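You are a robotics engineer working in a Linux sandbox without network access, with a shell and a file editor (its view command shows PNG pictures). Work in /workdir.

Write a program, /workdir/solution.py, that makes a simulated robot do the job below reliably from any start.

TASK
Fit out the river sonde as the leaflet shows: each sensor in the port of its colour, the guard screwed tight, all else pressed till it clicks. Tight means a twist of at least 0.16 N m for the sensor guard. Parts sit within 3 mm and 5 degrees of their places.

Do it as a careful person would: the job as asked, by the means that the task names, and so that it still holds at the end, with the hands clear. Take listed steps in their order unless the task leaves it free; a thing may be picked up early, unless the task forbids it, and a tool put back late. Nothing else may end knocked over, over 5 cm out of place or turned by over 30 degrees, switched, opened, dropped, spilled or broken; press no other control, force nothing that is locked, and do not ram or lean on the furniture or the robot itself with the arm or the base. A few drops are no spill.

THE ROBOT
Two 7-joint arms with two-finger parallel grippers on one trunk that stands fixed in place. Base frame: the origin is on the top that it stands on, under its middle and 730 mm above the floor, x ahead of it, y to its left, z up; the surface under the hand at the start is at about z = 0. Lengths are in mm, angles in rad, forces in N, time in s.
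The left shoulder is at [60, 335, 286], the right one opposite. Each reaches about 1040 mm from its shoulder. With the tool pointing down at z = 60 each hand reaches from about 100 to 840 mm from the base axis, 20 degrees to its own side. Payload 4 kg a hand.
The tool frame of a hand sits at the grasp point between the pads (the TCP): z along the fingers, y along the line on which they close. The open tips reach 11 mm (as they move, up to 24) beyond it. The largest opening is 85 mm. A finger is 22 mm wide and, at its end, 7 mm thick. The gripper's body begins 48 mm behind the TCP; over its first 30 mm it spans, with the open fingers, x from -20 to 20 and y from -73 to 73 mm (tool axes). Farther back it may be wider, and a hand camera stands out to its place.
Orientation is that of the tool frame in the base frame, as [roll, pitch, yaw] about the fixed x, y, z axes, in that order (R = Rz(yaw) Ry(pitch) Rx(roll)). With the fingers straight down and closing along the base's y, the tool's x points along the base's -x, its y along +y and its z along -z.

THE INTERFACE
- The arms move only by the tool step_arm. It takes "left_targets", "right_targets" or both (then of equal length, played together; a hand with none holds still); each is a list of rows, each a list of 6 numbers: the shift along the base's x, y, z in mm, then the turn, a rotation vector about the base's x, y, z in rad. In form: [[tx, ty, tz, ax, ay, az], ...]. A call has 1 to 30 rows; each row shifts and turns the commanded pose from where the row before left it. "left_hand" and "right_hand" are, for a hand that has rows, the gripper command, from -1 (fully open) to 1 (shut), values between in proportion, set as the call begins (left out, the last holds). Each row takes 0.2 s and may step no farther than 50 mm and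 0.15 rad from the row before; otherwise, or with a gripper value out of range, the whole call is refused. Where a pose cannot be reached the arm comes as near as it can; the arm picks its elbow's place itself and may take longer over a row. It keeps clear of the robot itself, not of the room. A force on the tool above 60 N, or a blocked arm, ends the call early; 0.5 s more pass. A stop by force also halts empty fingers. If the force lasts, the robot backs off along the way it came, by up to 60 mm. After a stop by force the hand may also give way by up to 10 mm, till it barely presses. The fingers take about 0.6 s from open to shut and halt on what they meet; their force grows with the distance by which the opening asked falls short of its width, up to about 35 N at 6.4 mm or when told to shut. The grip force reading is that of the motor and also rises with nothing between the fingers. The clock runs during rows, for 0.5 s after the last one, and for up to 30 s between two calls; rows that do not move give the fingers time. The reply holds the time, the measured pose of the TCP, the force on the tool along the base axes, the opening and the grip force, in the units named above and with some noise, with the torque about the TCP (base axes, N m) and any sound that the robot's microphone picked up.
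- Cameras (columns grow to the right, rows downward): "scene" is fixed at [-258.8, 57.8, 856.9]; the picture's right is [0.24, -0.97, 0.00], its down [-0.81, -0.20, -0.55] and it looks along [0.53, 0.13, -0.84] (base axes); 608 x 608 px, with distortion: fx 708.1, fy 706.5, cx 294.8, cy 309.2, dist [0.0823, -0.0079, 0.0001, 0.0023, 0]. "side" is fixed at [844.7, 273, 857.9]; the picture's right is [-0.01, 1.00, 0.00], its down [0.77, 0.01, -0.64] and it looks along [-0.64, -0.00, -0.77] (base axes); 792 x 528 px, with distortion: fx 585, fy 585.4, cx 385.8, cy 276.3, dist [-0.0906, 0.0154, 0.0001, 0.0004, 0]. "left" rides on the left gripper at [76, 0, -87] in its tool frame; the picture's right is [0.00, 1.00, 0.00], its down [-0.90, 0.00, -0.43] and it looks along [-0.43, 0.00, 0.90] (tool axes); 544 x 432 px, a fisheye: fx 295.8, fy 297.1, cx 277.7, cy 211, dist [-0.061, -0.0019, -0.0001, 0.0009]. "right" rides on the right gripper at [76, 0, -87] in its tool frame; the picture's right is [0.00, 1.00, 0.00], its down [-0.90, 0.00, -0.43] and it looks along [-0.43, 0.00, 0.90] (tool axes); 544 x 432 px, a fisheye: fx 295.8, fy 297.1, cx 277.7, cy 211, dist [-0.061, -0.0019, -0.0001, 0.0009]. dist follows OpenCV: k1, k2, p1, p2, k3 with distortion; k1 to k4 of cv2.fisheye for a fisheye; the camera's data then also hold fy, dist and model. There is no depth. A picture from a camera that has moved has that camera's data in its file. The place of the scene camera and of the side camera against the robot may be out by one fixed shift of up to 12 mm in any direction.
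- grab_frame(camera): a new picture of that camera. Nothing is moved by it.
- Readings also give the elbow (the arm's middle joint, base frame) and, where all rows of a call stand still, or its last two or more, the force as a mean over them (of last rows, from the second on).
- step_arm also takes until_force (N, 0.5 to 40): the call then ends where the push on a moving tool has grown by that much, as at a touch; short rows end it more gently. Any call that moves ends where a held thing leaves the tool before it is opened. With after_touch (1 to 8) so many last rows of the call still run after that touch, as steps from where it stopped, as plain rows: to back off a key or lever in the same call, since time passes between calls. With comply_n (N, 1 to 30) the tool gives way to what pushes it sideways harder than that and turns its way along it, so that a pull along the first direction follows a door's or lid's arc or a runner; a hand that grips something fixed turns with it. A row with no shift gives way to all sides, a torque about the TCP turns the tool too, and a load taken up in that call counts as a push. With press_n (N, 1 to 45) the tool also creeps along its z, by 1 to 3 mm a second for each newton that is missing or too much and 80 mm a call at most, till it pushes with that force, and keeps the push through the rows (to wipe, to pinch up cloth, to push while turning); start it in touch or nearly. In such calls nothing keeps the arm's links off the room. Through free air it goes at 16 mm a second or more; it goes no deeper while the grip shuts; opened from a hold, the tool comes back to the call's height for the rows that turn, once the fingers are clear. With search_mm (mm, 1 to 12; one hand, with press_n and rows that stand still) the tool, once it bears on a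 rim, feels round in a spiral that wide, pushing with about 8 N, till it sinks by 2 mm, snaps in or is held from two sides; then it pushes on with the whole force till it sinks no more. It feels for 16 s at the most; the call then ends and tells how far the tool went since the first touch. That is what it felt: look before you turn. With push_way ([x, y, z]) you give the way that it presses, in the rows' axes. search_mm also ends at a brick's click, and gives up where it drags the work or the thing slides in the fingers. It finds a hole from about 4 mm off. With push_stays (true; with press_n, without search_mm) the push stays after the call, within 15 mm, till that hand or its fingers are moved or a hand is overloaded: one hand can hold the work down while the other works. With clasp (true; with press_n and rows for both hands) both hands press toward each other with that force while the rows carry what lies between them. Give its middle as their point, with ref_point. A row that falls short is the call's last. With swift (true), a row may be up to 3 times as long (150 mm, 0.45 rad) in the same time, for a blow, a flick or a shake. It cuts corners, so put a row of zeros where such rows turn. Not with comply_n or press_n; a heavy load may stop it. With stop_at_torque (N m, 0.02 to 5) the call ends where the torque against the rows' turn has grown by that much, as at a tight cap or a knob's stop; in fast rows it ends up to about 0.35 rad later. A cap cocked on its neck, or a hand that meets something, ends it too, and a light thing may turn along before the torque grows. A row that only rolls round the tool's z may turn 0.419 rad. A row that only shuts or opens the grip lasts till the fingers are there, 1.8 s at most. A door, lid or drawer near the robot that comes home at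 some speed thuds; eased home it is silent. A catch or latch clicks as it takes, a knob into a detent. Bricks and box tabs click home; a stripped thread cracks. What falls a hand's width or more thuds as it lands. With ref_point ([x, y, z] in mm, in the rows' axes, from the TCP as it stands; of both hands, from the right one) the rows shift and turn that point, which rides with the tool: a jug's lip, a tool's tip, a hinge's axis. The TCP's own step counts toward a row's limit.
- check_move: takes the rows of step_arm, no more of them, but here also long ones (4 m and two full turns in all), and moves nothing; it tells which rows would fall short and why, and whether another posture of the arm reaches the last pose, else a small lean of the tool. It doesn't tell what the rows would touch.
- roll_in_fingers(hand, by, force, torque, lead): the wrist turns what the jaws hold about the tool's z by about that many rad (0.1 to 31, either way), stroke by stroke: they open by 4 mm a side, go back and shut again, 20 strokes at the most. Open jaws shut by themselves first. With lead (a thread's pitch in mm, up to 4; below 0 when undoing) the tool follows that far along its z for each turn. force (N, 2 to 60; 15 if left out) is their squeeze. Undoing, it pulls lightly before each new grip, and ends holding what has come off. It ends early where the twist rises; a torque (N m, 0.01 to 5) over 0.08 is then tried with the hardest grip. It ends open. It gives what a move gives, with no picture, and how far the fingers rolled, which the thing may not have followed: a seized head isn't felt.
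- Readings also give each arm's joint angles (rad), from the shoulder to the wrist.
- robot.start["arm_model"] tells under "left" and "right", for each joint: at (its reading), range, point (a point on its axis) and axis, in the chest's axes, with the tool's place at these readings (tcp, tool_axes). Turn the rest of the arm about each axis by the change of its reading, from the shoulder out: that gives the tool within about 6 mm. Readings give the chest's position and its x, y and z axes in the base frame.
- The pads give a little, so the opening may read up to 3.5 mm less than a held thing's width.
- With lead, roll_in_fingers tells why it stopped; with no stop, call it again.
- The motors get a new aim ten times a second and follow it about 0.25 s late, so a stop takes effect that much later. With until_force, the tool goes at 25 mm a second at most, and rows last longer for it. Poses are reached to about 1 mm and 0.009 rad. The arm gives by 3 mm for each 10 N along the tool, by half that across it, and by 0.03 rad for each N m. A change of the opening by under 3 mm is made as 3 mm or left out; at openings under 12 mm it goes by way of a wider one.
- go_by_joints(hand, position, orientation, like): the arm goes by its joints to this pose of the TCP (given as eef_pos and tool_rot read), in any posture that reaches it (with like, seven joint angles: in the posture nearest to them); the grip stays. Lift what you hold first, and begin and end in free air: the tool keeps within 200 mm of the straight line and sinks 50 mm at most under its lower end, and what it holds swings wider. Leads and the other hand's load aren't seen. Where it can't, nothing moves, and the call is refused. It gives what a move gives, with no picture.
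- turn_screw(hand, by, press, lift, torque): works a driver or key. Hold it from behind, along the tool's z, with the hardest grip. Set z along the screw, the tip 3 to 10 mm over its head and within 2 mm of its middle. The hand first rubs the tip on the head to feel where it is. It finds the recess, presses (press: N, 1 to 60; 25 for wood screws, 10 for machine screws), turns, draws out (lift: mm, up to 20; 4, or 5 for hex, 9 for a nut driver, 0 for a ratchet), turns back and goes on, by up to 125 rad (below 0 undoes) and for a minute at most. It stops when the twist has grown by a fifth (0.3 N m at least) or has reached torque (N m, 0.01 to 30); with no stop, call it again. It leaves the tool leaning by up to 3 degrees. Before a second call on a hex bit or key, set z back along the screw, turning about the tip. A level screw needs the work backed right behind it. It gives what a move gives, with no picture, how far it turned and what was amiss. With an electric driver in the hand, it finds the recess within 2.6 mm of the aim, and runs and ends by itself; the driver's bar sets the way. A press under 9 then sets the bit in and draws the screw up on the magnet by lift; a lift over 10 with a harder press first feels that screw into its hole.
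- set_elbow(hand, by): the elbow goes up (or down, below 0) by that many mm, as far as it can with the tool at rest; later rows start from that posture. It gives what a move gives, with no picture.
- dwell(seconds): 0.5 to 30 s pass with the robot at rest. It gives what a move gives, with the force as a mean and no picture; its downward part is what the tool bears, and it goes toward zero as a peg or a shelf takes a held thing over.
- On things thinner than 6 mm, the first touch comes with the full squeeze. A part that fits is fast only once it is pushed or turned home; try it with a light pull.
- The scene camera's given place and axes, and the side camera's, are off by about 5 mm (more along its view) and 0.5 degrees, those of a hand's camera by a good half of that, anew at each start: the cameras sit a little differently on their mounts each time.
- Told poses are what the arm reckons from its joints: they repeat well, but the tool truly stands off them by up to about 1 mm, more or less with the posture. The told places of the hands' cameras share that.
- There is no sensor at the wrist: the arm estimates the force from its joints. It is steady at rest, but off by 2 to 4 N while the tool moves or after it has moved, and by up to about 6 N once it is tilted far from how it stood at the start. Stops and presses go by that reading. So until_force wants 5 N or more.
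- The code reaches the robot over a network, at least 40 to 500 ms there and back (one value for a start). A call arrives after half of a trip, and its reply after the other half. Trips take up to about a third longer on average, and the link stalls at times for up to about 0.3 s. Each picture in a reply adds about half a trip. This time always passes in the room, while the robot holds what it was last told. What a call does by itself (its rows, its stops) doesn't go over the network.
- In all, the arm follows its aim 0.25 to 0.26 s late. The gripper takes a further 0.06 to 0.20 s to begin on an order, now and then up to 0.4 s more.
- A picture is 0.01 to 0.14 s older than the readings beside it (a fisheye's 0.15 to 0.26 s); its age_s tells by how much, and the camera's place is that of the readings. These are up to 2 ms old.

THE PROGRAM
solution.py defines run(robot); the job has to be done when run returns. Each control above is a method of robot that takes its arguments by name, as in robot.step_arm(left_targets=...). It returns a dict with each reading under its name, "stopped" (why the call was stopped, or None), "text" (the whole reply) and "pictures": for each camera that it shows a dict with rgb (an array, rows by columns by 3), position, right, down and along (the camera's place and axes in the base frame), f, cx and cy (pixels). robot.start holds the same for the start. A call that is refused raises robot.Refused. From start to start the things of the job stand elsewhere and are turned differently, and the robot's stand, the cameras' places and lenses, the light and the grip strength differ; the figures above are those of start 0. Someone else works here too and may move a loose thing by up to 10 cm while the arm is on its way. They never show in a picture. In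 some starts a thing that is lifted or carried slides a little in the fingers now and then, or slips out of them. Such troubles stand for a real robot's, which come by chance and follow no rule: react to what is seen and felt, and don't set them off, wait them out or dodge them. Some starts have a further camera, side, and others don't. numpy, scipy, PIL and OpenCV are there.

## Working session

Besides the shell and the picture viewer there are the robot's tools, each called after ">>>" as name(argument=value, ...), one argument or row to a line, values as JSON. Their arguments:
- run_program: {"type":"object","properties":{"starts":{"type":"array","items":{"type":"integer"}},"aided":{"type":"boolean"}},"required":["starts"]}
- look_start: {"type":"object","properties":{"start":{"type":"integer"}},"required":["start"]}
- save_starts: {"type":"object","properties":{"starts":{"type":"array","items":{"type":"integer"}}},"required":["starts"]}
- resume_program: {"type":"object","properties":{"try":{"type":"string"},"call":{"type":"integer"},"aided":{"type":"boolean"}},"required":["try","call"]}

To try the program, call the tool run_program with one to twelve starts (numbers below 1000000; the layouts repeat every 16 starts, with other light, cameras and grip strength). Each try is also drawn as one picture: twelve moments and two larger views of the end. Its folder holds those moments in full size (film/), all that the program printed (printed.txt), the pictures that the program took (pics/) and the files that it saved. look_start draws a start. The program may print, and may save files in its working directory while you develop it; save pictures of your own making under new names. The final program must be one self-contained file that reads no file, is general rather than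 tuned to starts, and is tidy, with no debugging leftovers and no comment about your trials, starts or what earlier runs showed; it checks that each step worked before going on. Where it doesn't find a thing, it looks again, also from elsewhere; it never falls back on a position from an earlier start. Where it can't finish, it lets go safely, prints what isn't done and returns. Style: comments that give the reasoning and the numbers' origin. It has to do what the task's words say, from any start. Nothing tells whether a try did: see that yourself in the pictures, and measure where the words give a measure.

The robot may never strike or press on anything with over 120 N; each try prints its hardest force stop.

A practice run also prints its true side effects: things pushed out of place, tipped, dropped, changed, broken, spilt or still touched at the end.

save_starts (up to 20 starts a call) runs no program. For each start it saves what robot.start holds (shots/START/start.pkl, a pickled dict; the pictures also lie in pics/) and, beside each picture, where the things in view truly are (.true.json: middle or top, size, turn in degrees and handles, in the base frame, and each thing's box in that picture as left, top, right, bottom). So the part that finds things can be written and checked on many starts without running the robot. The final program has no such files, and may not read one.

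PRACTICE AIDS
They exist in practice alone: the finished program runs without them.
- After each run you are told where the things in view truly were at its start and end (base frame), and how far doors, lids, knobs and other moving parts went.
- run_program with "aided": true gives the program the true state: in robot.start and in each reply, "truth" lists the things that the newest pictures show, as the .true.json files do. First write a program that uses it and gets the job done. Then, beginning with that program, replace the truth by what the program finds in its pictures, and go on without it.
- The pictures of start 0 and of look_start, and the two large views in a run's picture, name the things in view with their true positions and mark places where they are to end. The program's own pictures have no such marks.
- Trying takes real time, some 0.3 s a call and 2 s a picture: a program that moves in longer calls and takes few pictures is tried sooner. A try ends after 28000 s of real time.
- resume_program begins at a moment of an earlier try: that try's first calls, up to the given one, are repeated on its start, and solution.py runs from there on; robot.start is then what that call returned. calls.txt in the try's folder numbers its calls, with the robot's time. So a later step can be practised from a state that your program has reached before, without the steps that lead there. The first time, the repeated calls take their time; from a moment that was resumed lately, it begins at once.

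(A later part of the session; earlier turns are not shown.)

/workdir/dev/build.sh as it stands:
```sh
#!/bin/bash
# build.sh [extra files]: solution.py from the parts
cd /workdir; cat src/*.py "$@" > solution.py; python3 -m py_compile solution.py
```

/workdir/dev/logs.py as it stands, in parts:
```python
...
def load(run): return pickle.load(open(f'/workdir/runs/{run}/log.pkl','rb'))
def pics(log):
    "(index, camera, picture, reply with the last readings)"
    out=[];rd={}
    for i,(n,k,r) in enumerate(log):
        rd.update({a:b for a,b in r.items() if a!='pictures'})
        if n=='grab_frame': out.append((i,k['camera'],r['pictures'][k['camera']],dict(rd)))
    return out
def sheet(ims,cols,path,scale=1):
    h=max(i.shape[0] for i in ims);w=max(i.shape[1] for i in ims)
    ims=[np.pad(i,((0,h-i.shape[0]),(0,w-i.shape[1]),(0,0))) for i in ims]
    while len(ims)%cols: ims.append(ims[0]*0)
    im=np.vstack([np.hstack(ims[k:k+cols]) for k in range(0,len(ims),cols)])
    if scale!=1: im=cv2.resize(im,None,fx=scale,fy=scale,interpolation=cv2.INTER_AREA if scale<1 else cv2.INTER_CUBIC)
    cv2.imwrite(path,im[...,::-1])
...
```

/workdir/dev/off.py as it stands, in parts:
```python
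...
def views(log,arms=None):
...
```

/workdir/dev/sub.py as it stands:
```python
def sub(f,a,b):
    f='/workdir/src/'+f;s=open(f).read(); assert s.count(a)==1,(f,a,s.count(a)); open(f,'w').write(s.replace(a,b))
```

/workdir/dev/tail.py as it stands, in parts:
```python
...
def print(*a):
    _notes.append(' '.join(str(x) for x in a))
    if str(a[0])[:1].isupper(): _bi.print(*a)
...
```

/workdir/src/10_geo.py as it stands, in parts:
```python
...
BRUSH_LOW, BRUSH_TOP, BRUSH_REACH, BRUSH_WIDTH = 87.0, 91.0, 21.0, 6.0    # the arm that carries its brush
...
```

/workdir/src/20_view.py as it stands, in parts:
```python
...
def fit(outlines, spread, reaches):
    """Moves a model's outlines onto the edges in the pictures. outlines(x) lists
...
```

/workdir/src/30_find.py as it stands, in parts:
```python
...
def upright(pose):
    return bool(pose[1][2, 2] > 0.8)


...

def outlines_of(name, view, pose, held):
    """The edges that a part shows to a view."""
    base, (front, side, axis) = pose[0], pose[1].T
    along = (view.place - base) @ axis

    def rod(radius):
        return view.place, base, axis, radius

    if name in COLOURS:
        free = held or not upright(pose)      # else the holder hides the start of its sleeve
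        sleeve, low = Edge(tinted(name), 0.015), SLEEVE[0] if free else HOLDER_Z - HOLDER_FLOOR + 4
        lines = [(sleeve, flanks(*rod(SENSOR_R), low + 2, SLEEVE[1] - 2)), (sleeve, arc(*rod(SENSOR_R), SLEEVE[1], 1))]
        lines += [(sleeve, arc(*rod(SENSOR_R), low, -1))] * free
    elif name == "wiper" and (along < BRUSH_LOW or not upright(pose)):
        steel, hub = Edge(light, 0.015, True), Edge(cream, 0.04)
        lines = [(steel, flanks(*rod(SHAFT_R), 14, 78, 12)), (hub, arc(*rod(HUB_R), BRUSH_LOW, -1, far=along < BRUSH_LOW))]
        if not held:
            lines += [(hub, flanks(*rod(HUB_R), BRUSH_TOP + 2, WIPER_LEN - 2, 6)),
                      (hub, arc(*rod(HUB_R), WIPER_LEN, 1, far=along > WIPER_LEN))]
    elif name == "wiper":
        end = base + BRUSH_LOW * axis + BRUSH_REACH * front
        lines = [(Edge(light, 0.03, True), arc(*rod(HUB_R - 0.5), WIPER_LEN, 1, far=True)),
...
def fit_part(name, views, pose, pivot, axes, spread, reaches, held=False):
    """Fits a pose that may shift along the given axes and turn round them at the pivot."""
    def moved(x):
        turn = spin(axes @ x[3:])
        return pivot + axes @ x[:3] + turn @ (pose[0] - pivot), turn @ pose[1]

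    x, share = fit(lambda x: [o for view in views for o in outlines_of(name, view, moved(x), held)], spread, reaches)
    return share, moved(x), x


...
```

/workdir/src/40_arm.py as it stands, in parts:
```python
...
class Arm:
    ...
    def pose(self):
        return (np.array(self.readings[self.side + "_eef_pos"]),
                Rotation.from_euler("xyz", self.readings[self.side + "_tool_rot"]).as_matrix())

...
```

```bash
cd /workdir && for s in 2 8 9 3 6; do echo == $s; grep -n -E "drop|far|near|truth|Trouble|sight|close" runs/024_start$s/notes.txt | cut -d: -f2- | awk 'NR>2' | head -28; done; ls runs/024_start2/film | head -20
```

```text
== 2
75 sight red 0.81 0.95 [218.9 276.5   7. ]
78 close red right 0.92 True 0.0 12.0
89 drop red 16 19 [232.  40. 261.]
89 Trouble: dropped red
104 far red 1.0 [246.  97.   5.]
118 near red [0.96] [244.9  98.    6. ] [ 1.   -0.01 -0.01]
118 truth red [([246.0, 98.0, 6.0], 90.0, 90)]
118 Trouble: neither arm can take the red sensor
133 far red 1.0 [244.  97.   8.]
147 near red [0.98] [244.9  98.    6.2] [ 1. -0.  0.]
147 truth red [([246.0, 98.0, 6.0], 90.0, 90)]
147 Trouble: neither arm can take the red sensor
162 far red 0.74 [226.  39.  63.]
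175 near red [0.33] [232.3  39.8  82.1] [-0.4   0.26 -0.88]
175 far red 0.21 [  46. -109.   69.]
175 truth red [([246.0, 98.0, 6.0], 90.0, 90)]
187 far red 0.69 [232.  40.  61.]
201 near red [0.13] [250.   55.5  81.2] [-0.79 -0.61  0.06]
201 far red 0.21 [ 138. -147.   47.]
201 truth red [([246.0, 98.0, 6.0], 90.0, 90)]
215 far red 0.22 [212. -19.   5.]
215 truth red [([246.0, 98.0, 6.0], 90.0, 90)]
230 far red 0.57 [231.  48.  90.]
242 near red [0.32] [233.3  41.2  84.2] [ 0.51 -0.02 -0.86]
242 far red 0.22 [179.  89.  43.]
242 truth red [([246.0, 98.0, 6.0], 90.0, 90)]
254 far red 0.67 [226.  38.  72.]
267 near red [0.27] [231.   39.8  82.4] [-0.07 -0.42 -0.91]
== 8
79 sight red 0.79 0.95 [363.9 240.2   7. ]
82 close red right 0.95 True 0.0 12.0
92 drop red 6 15 [302. 168. 237.]
92 Trouble: dropped red
110 far red 0.92 [254. 182.  14.]
121 near red [0.96] [257.  184.    9.5] [0.95 0.26 0.15]
121 truth red [([279.0, 190.0, 12.0], -89.0, 99)]
121 Trouble: neither arm can take the red sensor
136 far red 0.98 [277. 190.  13.]
151 near red [0.91] [279.4 190.1  12.6] [-0.95 -0.26 -0.15]
151 truth red [([279.0, 190.0, 12.0], -89.0, 99)]
151 Trouble: neither arm can take the red sensor
166 far red 0.91 [279. 191.  12.]
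180 near red [0.89] [279.4 190.1  12.4] [-0.95 -0.26 -0.15]
180 truth red [([279.0, 190.0, 12.0], -89.0, 99)]
180 Trouble: neither arm can take the red sensor
195 far red 0.65 [299. 111.  87.]
208 near red [0.2] [298.5 113.2  86.3] [ 0.02  0.11 -0.99]
208 far red 0.22 [178.  28.  36.]
208 truth red [([279.0, 190.0, 12.0], -89.0, 99)]
220 far red 0.61 [286. 113.  50.]
234 near red [0.45] [292.3 105.   76.4] [-0.26 -0.53 -0.81]
234 far red 0.22 [168.  11.  18.]
234 truth red [([279.0, 190.0, 12.0], -89.0, 99)]
249 far red 0.23 [175.  19.  24.]
249 truth red [([279.0, 190.0, 12.0], -89.0, 99)]
264 far red 0.21 [387. 239. 101.]
264 truth red [([279.0, 190.0, 12.0], -89.0, 99)]
== 9
78 sight red 0.84 0.95 [115.1 178.8   7. ]
81 close red right 0.92 True 0.0 12.0
90 drop red 1 19 [151. 141. 223.]
90 Trouble: dropped red
106 far red 1.0 [193. 130.  11.]
120 near red [0.89] [192.1 128.6   6.6] [ 0.84 -0.54 -0.01]
120 truth red [([192.0, 128.0, 6.0], -123.0, 90)]
120 Trouble: neither arm can take the red sensor
134 far red 0.98 [194. 128.  16.]
149 near red [0.87] [191.7 128.8   6.6] [ 0.84 -0.55 -0.01]
149 truth red [([192.0, 128.0, 6.0], -123.0, 90)]
149 Trouble: neither arm can take the red sensor
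164 far red 0.73 [234. -13.  74.]
176 near red [0.24] [231.5  -7.4  82.3] [-0.1   0.42 -0.9 ]
176 far red 0.22 [311.  74.  24.]
176 truth red [([192.0, 128.0, 6.0], -123.0, 90)]
189 far red 0.39 [224. -14.  35.]
189 truth red [([192.0, 128.0, 6.0], -123.0, 90)]
205 far red 0.2 [  65. -368.    3.]
205 truth red [([192.0, 128.0, 6.0], -123.0, 90)]
220 far red 0.22 [180.  37.  27.]
220 truth red [([192.0, 128.0, 6.0], -123.0, 90)]
232 far red 0.57 [235.  -9.  92.]
244 near red [0.23] [231.6  -9.1  83.3] [ 0.21  0.17 -0.96]
244 far red 0.21 [268.  45.  34.]
244 truth red [([192.0, 128.0, 6.0], -123.0, 90)]
257 far red 0.68 [227.  -7.  92.]
270 near red [0.27] [231.8  -8.1  82.6] [ 0.12  0.3  -0.95]
== 3
71 sight red 0.83 0.92 [294.3 146.6   7. ]
74 close red right 0.92 True 0.0 12.0
87 drop red 6 24 [281.  42. 239.]
87 Trouble: dropped red
102 far red 1.0 [283.  10.   8.]
114 near red [1.] [284.2  10.7   6.8] [-0.02 -1.   -0.  ]
114 truth red [([285.0, 10.0, 6.0], -1.0, 90)]
118 sight red 1.0 0.98 [285.3  50.3   6. ]
121 close red right 0.96 False 0.6 12.0
141 sight red 1.0 0.96 [180.  143.1   6. ]
144 close red right 0.96 True 0.0 12.0
156 sight red 0.71 0.79 [351.  -87.8 209.7]
159 close red left 0.85 True 0.3 12.0
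190 sight blue 0.84 0.9 [312.1 111.2   7. ]
193 close blue left 0.92 True 0.0 12.0
219 sight green 0.77 0.56 [274.  183.3   7. ]
222 close green left 0.56 True 0.47 12.0
231 drop green 37 66 [290.  -1. 300.]
231 Trouble: dropped green
246 far green 0.99 [285.  55.   8.]
258 near green [0.86] [285.1  54.2   6.5] [-0.48  0.88 -0.  ]
258 truth green [([285.0, 55.0, 6.0], -152.0, 90)]
262 sight green 1.0 0.92 [304.6  19.8   6. ]
265 close green left 0.78 False 0.0 12.0
285 sight green 1.0 0.86 [427.1 190.9   6. ]
288 close green left 0.96 True 0.0 12.0
304 sight green 0.5 0.85 [270.4   0.3 208.8]
307 close green right 0.87 True 0.17 12.0
== 6
80 sight red 0.78 0.9 [525.6 199.4   7. ]
83 close red left 0.9 True 0.0 12.0
96 drop red 4 20 [453. 150. 233.]
96 Trouble: dropped red
110 far red 0.99 [485.  94.  13.]
124 near red [0.99] [484.8  95.9   6.4] [-0.9  -0.43 -0.  ]
124 truth red [([484.0, 96.0, 6.0], 115.0, 90)]
129 sight red 1.0 1.0 [520.4 112.9   6. ]
132 close red left 1.0 False 0.0 12.0
140 Trouble: the part slipped out of the left hand
155 far red 0.99 [474. 365.  10.]
167 near red [0.99] [475.  366.    6.5] [-0.88 -0.48  0.  ]
167 truth red [([474.0, 366.0, 6.0], 118.0, 90)]
172 sight red 1.0 1.0 [509.7 384.9   6. ]
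175 close red left 0.0 True 0.0 12.0
175 Trouble: the red sensor is not as it seemed
190 far red 1.0 [413. 425.  11.]
202 near red [0.99] [412.3 425.7   6.1] [-0.91 -0.42 -0.  ]
202 truth red [([412.0, 425.0, 6.0], -66.0, 90)]
206 sight red 1.0 0.98 [448.4 441.8   6. ]
209 close red left 0.98 True 0.0 12.0
225 sight red 0.86 0.87 [350.2  90.1 211.1]
228 close red right 0.92 True 0.0 12.0
264 sight blue 0.82 0.82 [489.7 183.9   7. ]
267 close blue right 0.87 True 0.1 12.0
304 sight green 0.75 0.9 [562.6 214.9   7. ]
307 close green left 0.9 True 0.17 12.0
316 drop green 38 100 [459. 141. 301.]
00_0s.png
01_72s.png
02_136s.png
03_223s.png
04_363s.png
05_589s.png
06_929s.png
07_1150s.png
08_1428s.png
09_1778s.png
10_2207s.png
11_2646s.png
```

```bash
cd /workdir/dev && cat > v1.py <<'E'
import sys;from logs import *
ims=[]
for run,a,b in (('024_start2',105,119),('024_start8',137,152),('024_start9',107,121)):
    P=[p for p in pics(load(run)) if a<=p[0]<=b]
    ims+=[p[2]['rgb'] for p in P[:3]]
sheet(ims,3,'o.png')
E
python3 v1.py
```

```text
(no output)
```

View /workdir/dev/o.png

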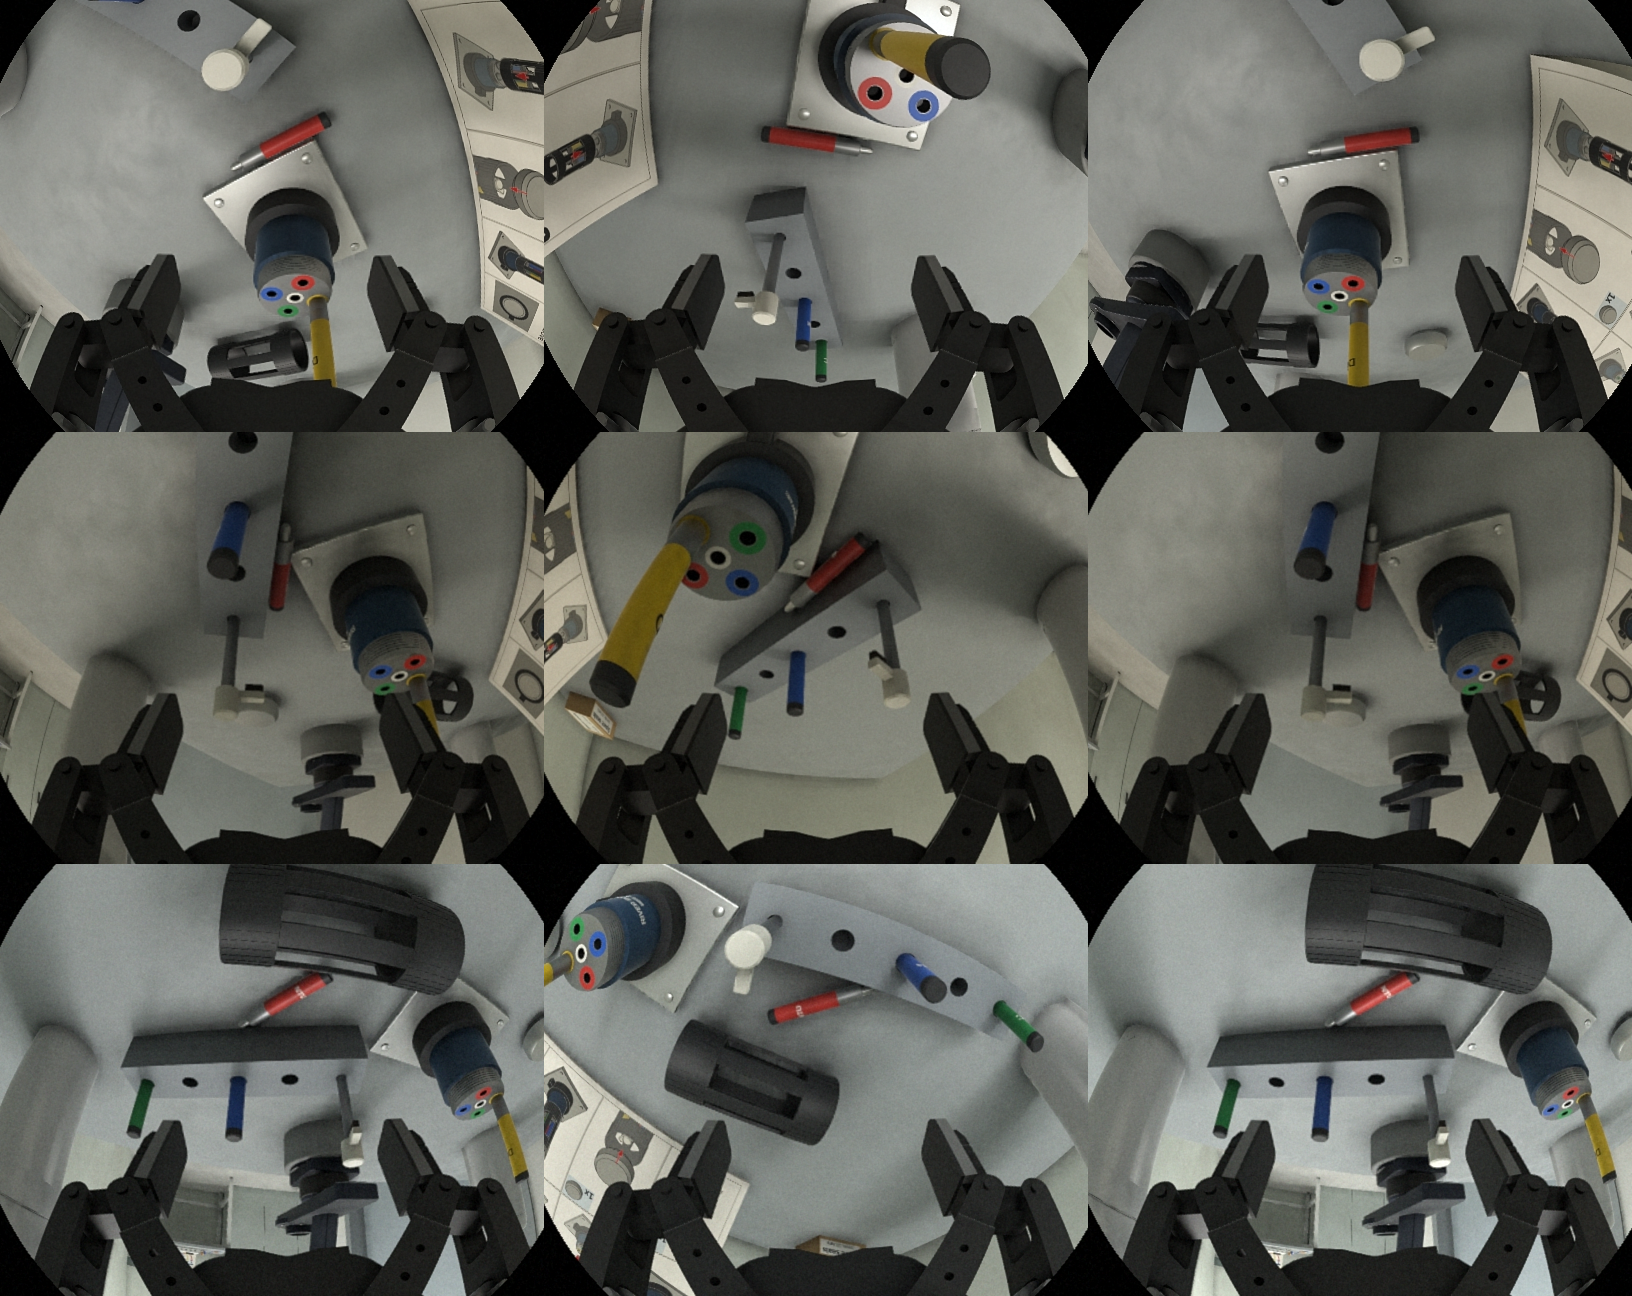

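```bash
cd /workdir/dev && cat slips.py | head -40; cd ..; for d in runs/01[4-9]_* runs/02[0-1]_*; do f=$d/printed.txt; [ -f $f ] && grep -H -i -E "slip|Trouble" $f | head -3; done | cut -c1-150 | head -60
```

```text
from off import *
import sys
for f in sorted(sum([glob.glob(f'/workdir/runs/{p}*/notes.txt') for p in sys.argv[1:]],[])):
    run=f.split('/')[-2];L=load(run);N=[l.split() for l in open(f)]
    for i,(n,k,r) in enumerate(L):
        if 'left the tool' in (r.get('stopped') or ''):
            s='left' if 'left_targets' in k else 'right'
            name=[l[2] for l in N if l[1]=='close' and int(l[0])<i][-1]
            j=max(j for j in range(i) if L[j][1].get(s+'_hand')==1);g=L[j][2]
            t=[(x['centre'],x['tilt']) for m in (i,i+1,i+2) for x in [truth(L[m][2]).get(name)] if x]
            print(run,i,name,'grip t',g['t'],g[s+'_eef_pos'],'w',g[s+'_opening'],'f',g[s+'_grasp_force'],'slip t',r['t'],r[s+'_eef_pos'],r['stopped'][11:18],r.get('heard'),t[-1:])
runs/014_start16/printed.txt:Trouble: the blue sensor does not click
runs/014_start16/printed.txt:Trouble: the blue sensor does not go in
runs/014_start16/printed.txt:Trouble: the blue sensor does not go in
runs/014_start17/printed.txt:Trouble: the wiper does not go in
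runs/014_start17/printed.txt:Trouble: the wiper does not go in
runs/014_start17/printed.txt:Trouble: the wiper does not go in
runs/014_start18/printed.txt:Trouble: the right arm finds no way there
runs/014_start18/printed.txt:Trouble: the right arm finds no way there
runs/014_start18/printed.txt:Trouble: the right arm finds no way there
runs/014_start19/printed.txt:Trouble: the wiper does not go in
runs/014_start19/printed.txt:Trouble: neither arm can take the guard
runs/014_start19/printed.txt:Trouble: neither arm can take the guard
runs/014_start20/printed.txt:Trouble: the wiper does not go in
runs/014_start20/printed.txt:Trouble: the wiper does not go in
runs/014_start20/printed.txt:Trouble: the wiper does not go in
runs/014_start21/printed.txt:Trouble: neither arm can take the green sensor
runs/014_start21/printed.txt:Trouble: neither arm can take the green sensor
runs/014_start21/printed.txt:Trouble: neither arm can take the green sensor
runs/014_start23/printed.txt:Trouble: the wiper does not go in
runs/014_start23/printed.txt:Trouble: the wiper does not click
runs/014_start23/printed.txt:Trouble: the wiper does not click
runs/014_start25/printed.txt:Trouble: the right arm finds no way there
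runs/014_start25/printed.txt:Trouble: the right arm finds no way there
runs/014_start25/printed.txt:Trouble: the right arm finds no way there
runs/014_start26/printed.txt:Trouble: the guard is not where it was
runs/014_start27/printed.txt:Trouble: the right arm finds no way there
runs/014_start27/printed.txt:Trouble: the right arm finds no way there
runs/014_start27/printed.txt:Trouble: the wiper does not go in
runs/015_start28/printed.txt:Trouble: the guard is not where it was
runs/015_start29/printed.txt:Trouble: the guard does not go in
runs/015_start29/printed.txt:Trouble: the guard does not go in
runs/015_start29/printed.txt:Trouble: the guard does not go in
runs/015_start30/printed.txt:Trouble: the right arm met something on its way
runs/015_start30/printed.txt:Trouble: the red sensor is nowhere to be seen
runs/015_start30/printed.txt:Trouble: the red sensor is nowhere to be seen
runs/015_start31/printed.txt:Trouble: the guard is not where it was
runs/015_start35/printed.txt:Trouble: the red sensor slipped out of the fingers
runs/015_start35/printed.txt:Trouble: the red sensor is nowhere to be seen
runs/015_start35/printed.txt:Trouble: the red sensor is nowhere to be seen
runs/015_start36/printed.txt:Trouble: the fingers met the wiper too soon
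runs/015_start36/printed.txt:Trouble: the guard does not come tight on the sonde's shoulder
runs/015_start36/printed.txt:Trouble: the left arm finds no way there
runs/015_start38/printed.txt:Trouble: the fingers missed the guard
runs/017_start40/printed.txt:Trouble: the part slipped out of the right hand
runs/017_start40/printed.txt:Trouble: the part slipped out of the right hand
runs/017_start43/printed.txt:Trouble: the guard is not where it was
runs/017_start44/printed.txt:Trouble: the fingers missed the sinker
runs/017_start45/printed.txt:Trouble: the part slipped out of the right hand
runs/017_start47/printed.txt:Trouble: the part slipped out of the left hand
runs/017_start48/printed.txt:Trouble: the part slipped out of the right hand
runs/017_start48/printed.txt:Trouble: the part slipped out of the left hand
runs/017_start48/printed.txt:Trouble: the part slipped out of the right hand
runs/017_start50/printed.txt:Trouble: the part slipped out of the right hand
runs/017_start50/printed.txt:Trouble: the red sensor is nowhere to be seen
runs/017_start50/printed.txt:Trouble: the red sensor is nowhere to be seen
runs/017_start51/printed.txt:Trouble: the guard is not where it was
```

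```bash
cd /workdir/dev && python3 slips.py 014 015 017 018 019 020 021 022 023 024 2>&1 | cut -c1-230 | tail -40
```

```text
015_start30 90 red grip t 174.7 [142.5, 207.8, 87.6] w 11.5 f 36.0 slip t 178.7 [230.6, -10.7, 260.5] row 7 ( thud [([365.0, 98.0, 6.0], 90)]
015_start35 85 red grip t 171.4 [297.0, 146.3, 87.6] w 11.6 f 26.1 slip t 172.8 [296.7, 145.1, 163.2] row 4 ( None [([295.0, 147.0, 47.0], 0)]
017_start40 271 sinker grip t 578.8 [71.5, 147.1, 30.5] w 57.1 f 33.8 slip t 585.4 [120.7, 150.3, 300.4] row 19  thud [([92.0, 143.0, 13.0], 0)]
017_start40 299 sinker grip t 617.4 [92.9, 143.3, 30.7] w 57.1 f 33.8 slip t 621.5 [92.5, 142.7, 195.0] row 5 ( thud [([96.0, 150.0, 13.0], 0)]
017_start45 269 sinker grip t 544.0 [436.4, -135.6, 30.6] w 57.7 f 29.6 slip t 546.1 [436.2, -134.8, 137.5] row 8 ( None [([437.0, -139.0, 13.0], 0)]
017_start47 263 sinker grip t 567.8 [177.7, -204.7, 30.7] w 58.1 f 43.6 slip t 571.8 [177.0, -204.7, 176.0] row 4 ( thud [([177.0, -207.0, 13.0], 0)]
017_start48 255 sinker grip t 612.4 [37.3, 138.4, 30.8] w 58.0 f 28.0 slip t 615.1 [37.5, 138.5, 140.5] row 8 ( None [([137.0, 52.0, 13.0], 180)]
017_start48 280 sinker grip t 664.5 [141.6, 50.2, 29.7] w 57.6 f 28.9 slip t 667.1 [141.2, 50.8, 140.4] row 8 ( None [([146.0, 62.0, 13.0], 180)]
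017_start48 304 sinker grip t 713.4 [147.0, 68.1, 31.0] w 58.0 f 28.2 slip t 715.9 [147.4, 68.1, 134.4] row 8 ( None [([144.0, 64.0, 13.0], 180)]
017_start50 84 red grip t 176.9 [218.8, 276.2, 88.3] w 11.5 f 37.7 slip t 178.6 [218.5, 276.4, 148.7] row 5 ( None [([220.0, 277.0, 47.0], 0)]
022_start35 57 yellow grip t 126.2 [328.9, 76.7, 87.3] w 12.0 f 24.9 slip t 132.8 [290.9, -49.9, 240.8] row 17  thud [([276.0, -61.0, 6.0], 90)]
022_start35 103 yellow grip t 229.4 [276.1, -26.5, 27.8] w 12.0 f 26.0 slip t 230.8 [276.3, -25.8, 83.9] row 4 ( None [([279.0, -60.0, 6.0], 90)]
022_start35 150 yellow grip t 328.6 [277.0, -25.2, 27.6] w 11.6 f 25.7 slip t 334.3 [274.8, -72.6, 190.5] row 12  thud [([49.0, 70.0, 6.0], 90)]
022_start35 325 yellow grip t 687.2 [48.9, 84.3, 25.9] w 12.0 f 25.7 slip t 694.2 [140.9, 117.2, 146.0] row 10  None [([81.0, 229.0, 6.0], 90)]
022_start48 273 sinker grip t 651.2 [37.7, 138.4, 30.4] w 58.0 f 28.8 slip t 657.5 [37.7, 139.0, 289.4] row 14  thud [([47.0, 128.0, 13.0], 0)]
022_start50 138 green grip t 284.7 [210.8, 316.2, 88.5] w 11.9 f 37.5 slip t 299.0 [214.5, 79.9, 266.3] row 18  thud [([296.0, 107.0, 6.0], 90)]
023_start0 157 red grip t 306.3 [571.3, 355.8, 27.7] w 12.0 f 34.4 slip t 307.6 [571.5, 355.6, 85.0] row 4 ( None [([565.0, 393.0, 6.0], 90)]
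023_start0 373 green grip t 700.2 [379.5, 414.2, 26.5] w 11.5 f 34.5 slip t 711.8 [302.9, 270.6, 299.4] row 9 ( thud [([172.0, 493.0, 6.0], 90)]
023_start0 415 green grip t 797.8 [142.0, 529.5, 23.0] w 11.5 f 34.8 slip t 799.0 [142.0, 530.0, 71.4] row 4 ( None [([171.0, 494.0, 6.0], 90)]
023_start3 443 green grip t 744.5 [440.0, 205.2, 25.8] w 11.9 f 29.1 slip t 756.1 [446.0, 209.3, 35.8] row 24  None [([440.0, 199.0, 6.0], 90)]
024_start6 140 red grip t 250.0 [484.2, 95.4, 25.7] w 12.1 f 30.6 slip t 261.0 [461.9, 342.0, 146.4] row 19  thud [([474.0, 366.0, 6.0], 90)]
```

```bash
cd /workdir/dev && cat sub.py e2.py | head -30; cat fdata.py; cat t26.py | head -50; ls -la fdata.pkl sdata.pkl; cat off.py | head -60
```

```text
def sub(f,a,b):
    f='/workdir/src/'+f;s=open(f).read(); assert s.count(a)==1,(f,a,s.count(a)); open(f,'w').write(s.replace(a,b))
from sub import sub
import re
def between(f,a,b,new):
    f='/workdir/src/'+f;s=open(f).read();i=s.index(a);j=s.index(b,i) if b else len(s);open(f,'w').write(s[:i]+new+s[j:])
if __name__=='__main__':
  sub('20_view.py','reaches=(6, 3, 2), start=None):','reaches):')
  sub('20_view.py','x = np.zeros(len(spread)) if start is None else np.asarray(start, float)','x = np.zeros(len(spread))')
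  between('30_find.py','def fit_part(','def calibrate','''def turned(pose, pivot, turn):
    return pivot + spin(turn) @ (pose[0] - pivot), spin(turn) @ pose[1]


def fit_part(name, views, pose, pivot, axes, spread, free, reaches=(8, 4, 2)):
    """Fits a pose that may shift along the given axes and turn round them at the pivot."""
    def moved(x):
        base, part_axes = turned(pose, pivot, axes @ x[3:])
        return base + axes @ x[:3], part_axes

    x, share = fit(lambda x: [o for view in views for o in outlines_of(name, view, moved(x), free)], spread, reaches)
    return share, moved(x), x


''')
  sub('10_geo.py','''def tool_axes(''','''def angle_between(a, b):
    return np.linalg.norm(turn_between(a, b))


def tool_axes(''')
  s=open('/workdir/src/40_arm.py').read()
from off import *
import pickle,sys
out=[]
for f in sorted(sum([glob.glob(f'/workdir/runs/{p}_*/notes.txt') for p in sys.argv[1:]],[])):
    run=f.split('/')[-2];N=[l.split() for l in open(f)]
    V=calibrated(run);by={v.i:v for v in V};L=load(run)
    lf=truth(L[0][2]).get('leaflet');m=V[9].arm.sonde
    J=S.Job.__new__(S.Job);J.room=S.Room();J.sonde=None
    leaf=S.search_leaflet(J.area(V[:2],cell=4),m[1])[1]
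    for name in S.PARTS:
        W=[by[int(l[0])] for l in N if l[1:3]==['fallen',name]]
        if W: out.append(dict(run=run,name=name,V=W,leaf=leaf,sonde=m))
pickle.dump(out,open('fdata.pkl','wb'));print(len(out))
from off import *
import pickle,sys
E=1e-3;I=np.eye(3);D=S.DEG;ims=[]
for g in pickle.load(open(sys.argv[2] if len(sys.argv)>2 else 'fdata.pkl','rb')):
    n=g['name'];V=g['V']
    if (n in S.COLOURS and 's' or {'wiper':'w','guard':'g','sinker':'k'}[n]) not in sys.argv[1]: continue
    t=V[-1].truth.get(n) or V[0].truth[n];c=np.array(t['centre']);t0=V[0].truth.get(n,t)
    J=S.Job.__new__(S.Job);J.room=S.Room();J.room.leaflet=g['leaf'];J.sonde=None;L=S.PARTS[n].length
    J.area(V,c[:2],10)
    T=time.time();s0,(b,R)=S.search_fallen(V[:2],n,L,c+[60,-50,0],220);T1=time.time()
    m=b+L/2*R[:,2];e0=np.linalg.norm(m-c)
    sc,pose=S.search_fallen(V,n,L,m,30,[(b,R)]);T2=time.time()
    fits=[S.fit_part('fallen wiper' if n=='wiper' else n,V,p,m,p[1],[3,3,3,5*D,5*D,E],n!='guard',(8,4,2) if n=='guard' else (3,2)) for p in [pose]+[S.end_for_end(pose,L)]*(n=='sinker')]
    sh,(b,R),x=max(fits,key=lambda f:f[0]);ax=R[:,2]
    print(g['run'][4:],n,'far %.2f %.0f near %.2f'%(s0,e0,sc),np.round([f[0] for f in fits],2),'err',b+L/2*ax-c,'yaw %.0f tilt %.1f'%(S.bearing(ax)/D,np.arccos(ax[2])/D),'true',t['yaw'],t['tilt'],c[2],'mv',np.linalg.norm(np.array(t0['centre'])-c).round(),'%.0f %.0fs'%(T1-T,T2-T1))
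    ims+=[draw(V[0],S.outlines_of('fallen wiper' if n=='wiper' else n,V[0],(b,R),n!='guard'),None)]
sheet(ims,4,'o.png')
-rw-r--r-- 1 agent agent 474169725 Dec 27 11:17 fdata.pkl
-rw-r--r-- 1 agent agent 436588761 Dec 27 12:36 sdata.pkl
import sys,numpy as np,time,types
sys.path[:0]=['/workdir','/workdir/dev']
import solution as S
from logs import *
from scipy.spatial.transform import Rotation as Rot
np.set_printoptions(precision=2,suppress=True,linewidth=170)
class A:
    def __init__(s,side): s.side=side; s.mount=np.zeros(6)
def views(log,arms=None):
    arms=arms or {k:A(k) for k in('left','right')}; out=[]
    st=log[0][2]
    for c,a in arms.items():
        t=st['pictures'][c];a.camera=S.in_hand((np.array(st[c+'_eef_pos']),Rot.from_euler('xyz',st[c+'_tool_rot']).as_matrix()),(t['position'],Rot.from_matrix(np.array([t[k] for k in ("right","down","along")]).T).as_matrix()))
    for i,c,p,rd in pics(log):
        if c not in arms: continue
        a=arms[c]; a.pose=(np.array(rd[c+'_eef_pos']),Rot.from_euler('xyz',rd[c+'_tool_rot']).as_matrix())
        v=S.View(p,a); v.i=i; v.rd=rd; v.raw=p['rgb']; v.truth=truth(log[i][2]); out.append(v)
    return out
NAMES={'optical sensor':'yellow','turbidity sensor':'red','pH sensor':'blue','conductivity sensor':'green','sensor wiper':'wiper','sensor guard':'guard','steel sinker':'sinker','sonde leaflet':'leaflet','sensor holder':'holder'}
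def truth(r): return {NAMES.get(t['name'],t['name']):t for t in r.get('truth',[])}
def draw(v,outl,z=4,pad=25,gain=150):
    px=[v.pixels(o[2]) for o in outl if o[0] is v];al=np.vstack(px)
    lo=np.maximum(al.min(0).astype(int)-pad,0);hi=al.max(0).astype(int)+pad
    im=np.clip(v.rgb[lo[1]:hi[1],lo[0]:hi[0]]*gain,0,255).astype(np.uint8)
    if z is None: z=min(440/im.shape[0],300/im.shape[1])
    im=cv2.resize(im,None,fx=z,fy=z,interpolation=cv2.INTER_CUBIC)
    for p in al: cv2.circle(im,tuple((((p-lo+.5)*z-.5)*4).round().astype(int).tolist()),4,(255,0,255),-1,cv2.LINE_AA,2)
    return im
def calibrated(run,c=None):
    "all views of a run with both cameras calibrated"
    V=views(load(run))
    m=S.search_sonde(S.Area(V[:10],(280,30),(130,200),20,cell=3))[1]
    for side in('left','right'):
        W=[v for v in V[:10] if v.arm.side==side];a=W[0].arm
        s=S.search_sonde(S.Area(W[1:],m[0][:2],15,25,cell=1))[1]
        S.calibrate(a,W[1:],s)
    return V
def episodes(V):
    "(name, views before the grip, view at the grip, views while held)"
    out=[]
    for k,v in enumerate(V):
        w=v.rd[v.arm.side+'_opening'];w0=V[k-1].rd[V[k-1].arm.side+'_opening']
        if k>11 and V[k-1].arm is v.arm and w<w0-10 and w<60 and v.tool[0][2]<V[k-1].tool[0][2]-20 and v.tool[0][2]<125 and (w<16 or w>50):
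            held=[]
            for u in V[k+1:]:
                if u.arm is not v.arm or abs(u.rd[u.arm.side+'_opening']-w)>3.5: break
                held.append(u)
            T={**V[k-2].truth,**V[k-1].truth,**v.truth}
            name=min((n for n in T if n in S.PARTS),key=lambda n:np.linalg.norm(np.array(T[n]['centre'][:2])-v.tool[0][:2]))
            out.append((name,V[k-2:k],v,held))
    return out
```

```bash
cd /workdir/dev && python3 - <<'E'
from sub import sub
sub('30_find.py','''def outlines_of(name, view, pose, held):
    """The edges that a part shows to a view."""
    base, (front, side, axis) = pose[0], pose[1].T
    along = (view.place - base) @ axis
''','''def outlines_of(name, view, pose, guess, held):
    """The edges that a part shows to a view. Which they are goes by the guess, so it holds throughout a fit."""
    base, (front, side, axis) = pose[0], pose[1].T
    along, stands = (view.place - guess[0]) @ guess[1][:, 2], upright(guess)
''')
sub('30_find.py','free = held or not upright(pose) ','free = held or not stands ')
sub('30_find.py','(along < BRUSH_LOW or not upright(pose))','(along < BRUSH_LOW or not stands)')
sub('30_find.py','outlines_of(name, view, moved(x), held)]','outlines_of(name, view, moved(x), pose, held)]')
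E
cd ..; grep -n -E "sinker" runs/023_start4/notes.txt | cut -d: -f2- | tail -50; grep -l "far sinker" runs/*/notes.txt
```

```text
423 near sinker [0.24 0.26 0.28 0.26] [ 192.7 -302.3   86.7] [ 0.18  0.02 -0.98]
423 truth sinker [([482.0, -37.0, 13.0], -61.0, 180)]
435 far sinker 0.94 [318.  80. 184.]
448 near sinker [0.45 0.44 0.43 0.42] [322.5  80.7 183.3] [0.21 0.04 0.98]
448 far sinker 0.75 [280. 219.  21.]
464 near sinker [0.23 0.26 0.22 0.22] [279.2 224.2  10.5] [ 0.02 -0.04  1.  ]
464 far sinker 0.61 [242. 145.  23.]
478 near sinker [0.19 0.2  0.19 0.17] [239.3 146.8  17.8] [ 0.04 -0.    1.  ]
478 truth sinker [([482.0, -37.0, 13.0], -61.0, 180)]
492 far sinker 0.72 [240.  46.  35.]
505 near sinker [0.29 0.31 0.32 0.3 ] [226.4  80.3  35.5] [-0.61 -0.11 -0.79]
505 far sinker 0.61 [324.  22.  27.]
518 near sinker [0.42 0.37 0.37 0.39] [343.2  22.9  38.4] [-0.5   0.24  0.83]
518 far sinker 0.55 [ 122. -352.   13.]
535 near sinker [0.2  0.18 0.23 0.21] [ 111.7 -358.7   10.5] [ 0.04  0.32 -0.95]
535 truth sinker [([482.0, -37.0, 13.0], -61.0, 180)]
548 far sinker 1.02 [289. 241.  11.]
560 near sinker [0.25 0.22 0.24 0.19] [274.8 221.9  19.5] [-0.3  -0.32  0.9 ]
560 far sinker 0.68 [116. 361.  12.]
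562 far sinker 0.65 [254. 183.  26.]
576 near sinker [0.21 0.13 0.22 0.13] [258.3 166.8  54.8] [ 0.2  -0.33 -0.92]
576 truth sinker [([482.0, -37.0, 13.0], -61.0, 180)]
588 far sinker 0.83 [358.  87.  16.]
601 near sinker [0.28 0.23 0.33 0.24] [358.5  83.6  14. ] [ 0.17 -0.08 -0.98]
601 far sinker 0.8 [304. 200.  14.]
613 near sinker [0.26 0.29 0.23 0.19] [273.  221.8  15.4] [ 0.13 -0.03  0.99]
613 far sinker 0.78 [326.  80. 183.]
626 near sinker [0.41 0.38 0.35 0.32] [323.4  80.9 183. ] [0.29 0.13 0.95]
626 truth sinker [([482.0, -37.0, 13.0], -61.0, 180)]
638 far sinker 0.87 [206.  81.  22.]
650 near sinker [0.2  0.14 0.24 0.16] [219.6 113.2  30.6] [ 0.06  0.42 -0.9 ]
650 far sinker 0.77 [270. 218.  21.]
664 near sinker [0.25 0.2  0.2  0.23] [281.2 225.4  24.8] [-0.41 -0.37  0.83]
664 far sinker 0.73 [240. 150.  25.]
677 near sinker [0.19 0.14 0.17 0.17] [244.1 148.5  29. ] [-0.35 -0.13  0.93]
677 truth sinker [([482.0, -37.0, 13.0], -61.0, 180)]
677 Trouble: the sinker is nowhere to be seen
691 far sinker 0.66 [336.  38.  14.]
704 near sinker [0.39 0.34 0.36 0.44] [335.6  38.2  13.1] [-0.02 -0.13 -0.99]
704 far sinker 0.48 [472. -34.  14.]
716 near sinker [0.38 0.44 0.76 0.84] [482.3 -36.1  11.2] [-0.    0.01 -1.  ]
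716 truth sinker [([482.0, -37.0, 13.0], -61.0, 180)]
720 sight sinker 1.0 0.75 [481.1 -35.9  25. ]
723 close sinker left 1.0 False 0.8 58.0
754 sight sinker 1.0 1.0 [ 210.7 -171.7    0. ]
757 close sinker left 0.98 True 0.0 58.0
771 hold sinker 0.78 [-0.2  0.3 -0.1] [-0.  -0.1 -0. ]
778 touch sinker 1.2 [0. 0.] False
779 push sinker 0.9 False
788 press sinker -0.8 True
runs/022_start48/notes.txt
runs/023_start0/notes.txt
runs/023_start1/notes.txt
runs/023_start4/notes.txt
```

```bash
cd /workdir/dev && ../dev/build.sh && cat > v2.py <<'E'
from off import *
V=views(load('023_start4'));N=[l.split() for l in open('/workdir/runs/023_start4/notes.txt')]
far=[int(l[0]) for l in N if l[1:3]==['far','sinker']];print(far)
W=[v for v in V if 370<v.i<=far[0]]+[v for v in V if 677<v.i<=691]+[v for v in V if 704<v.i<=716]
print([v.i for v in W]);sheet([v.raw for v in W],3,'o.png')
E
python3 v2.py
```

```text
[384, 396, 409, 435, 448, 464, 492, 505, 518, 548, 560, 562, 588, 601, 613, 638, 650, 664, 691, 704]
[376, 380, 384, 683, 687, 691, 708, 712, 716]
```

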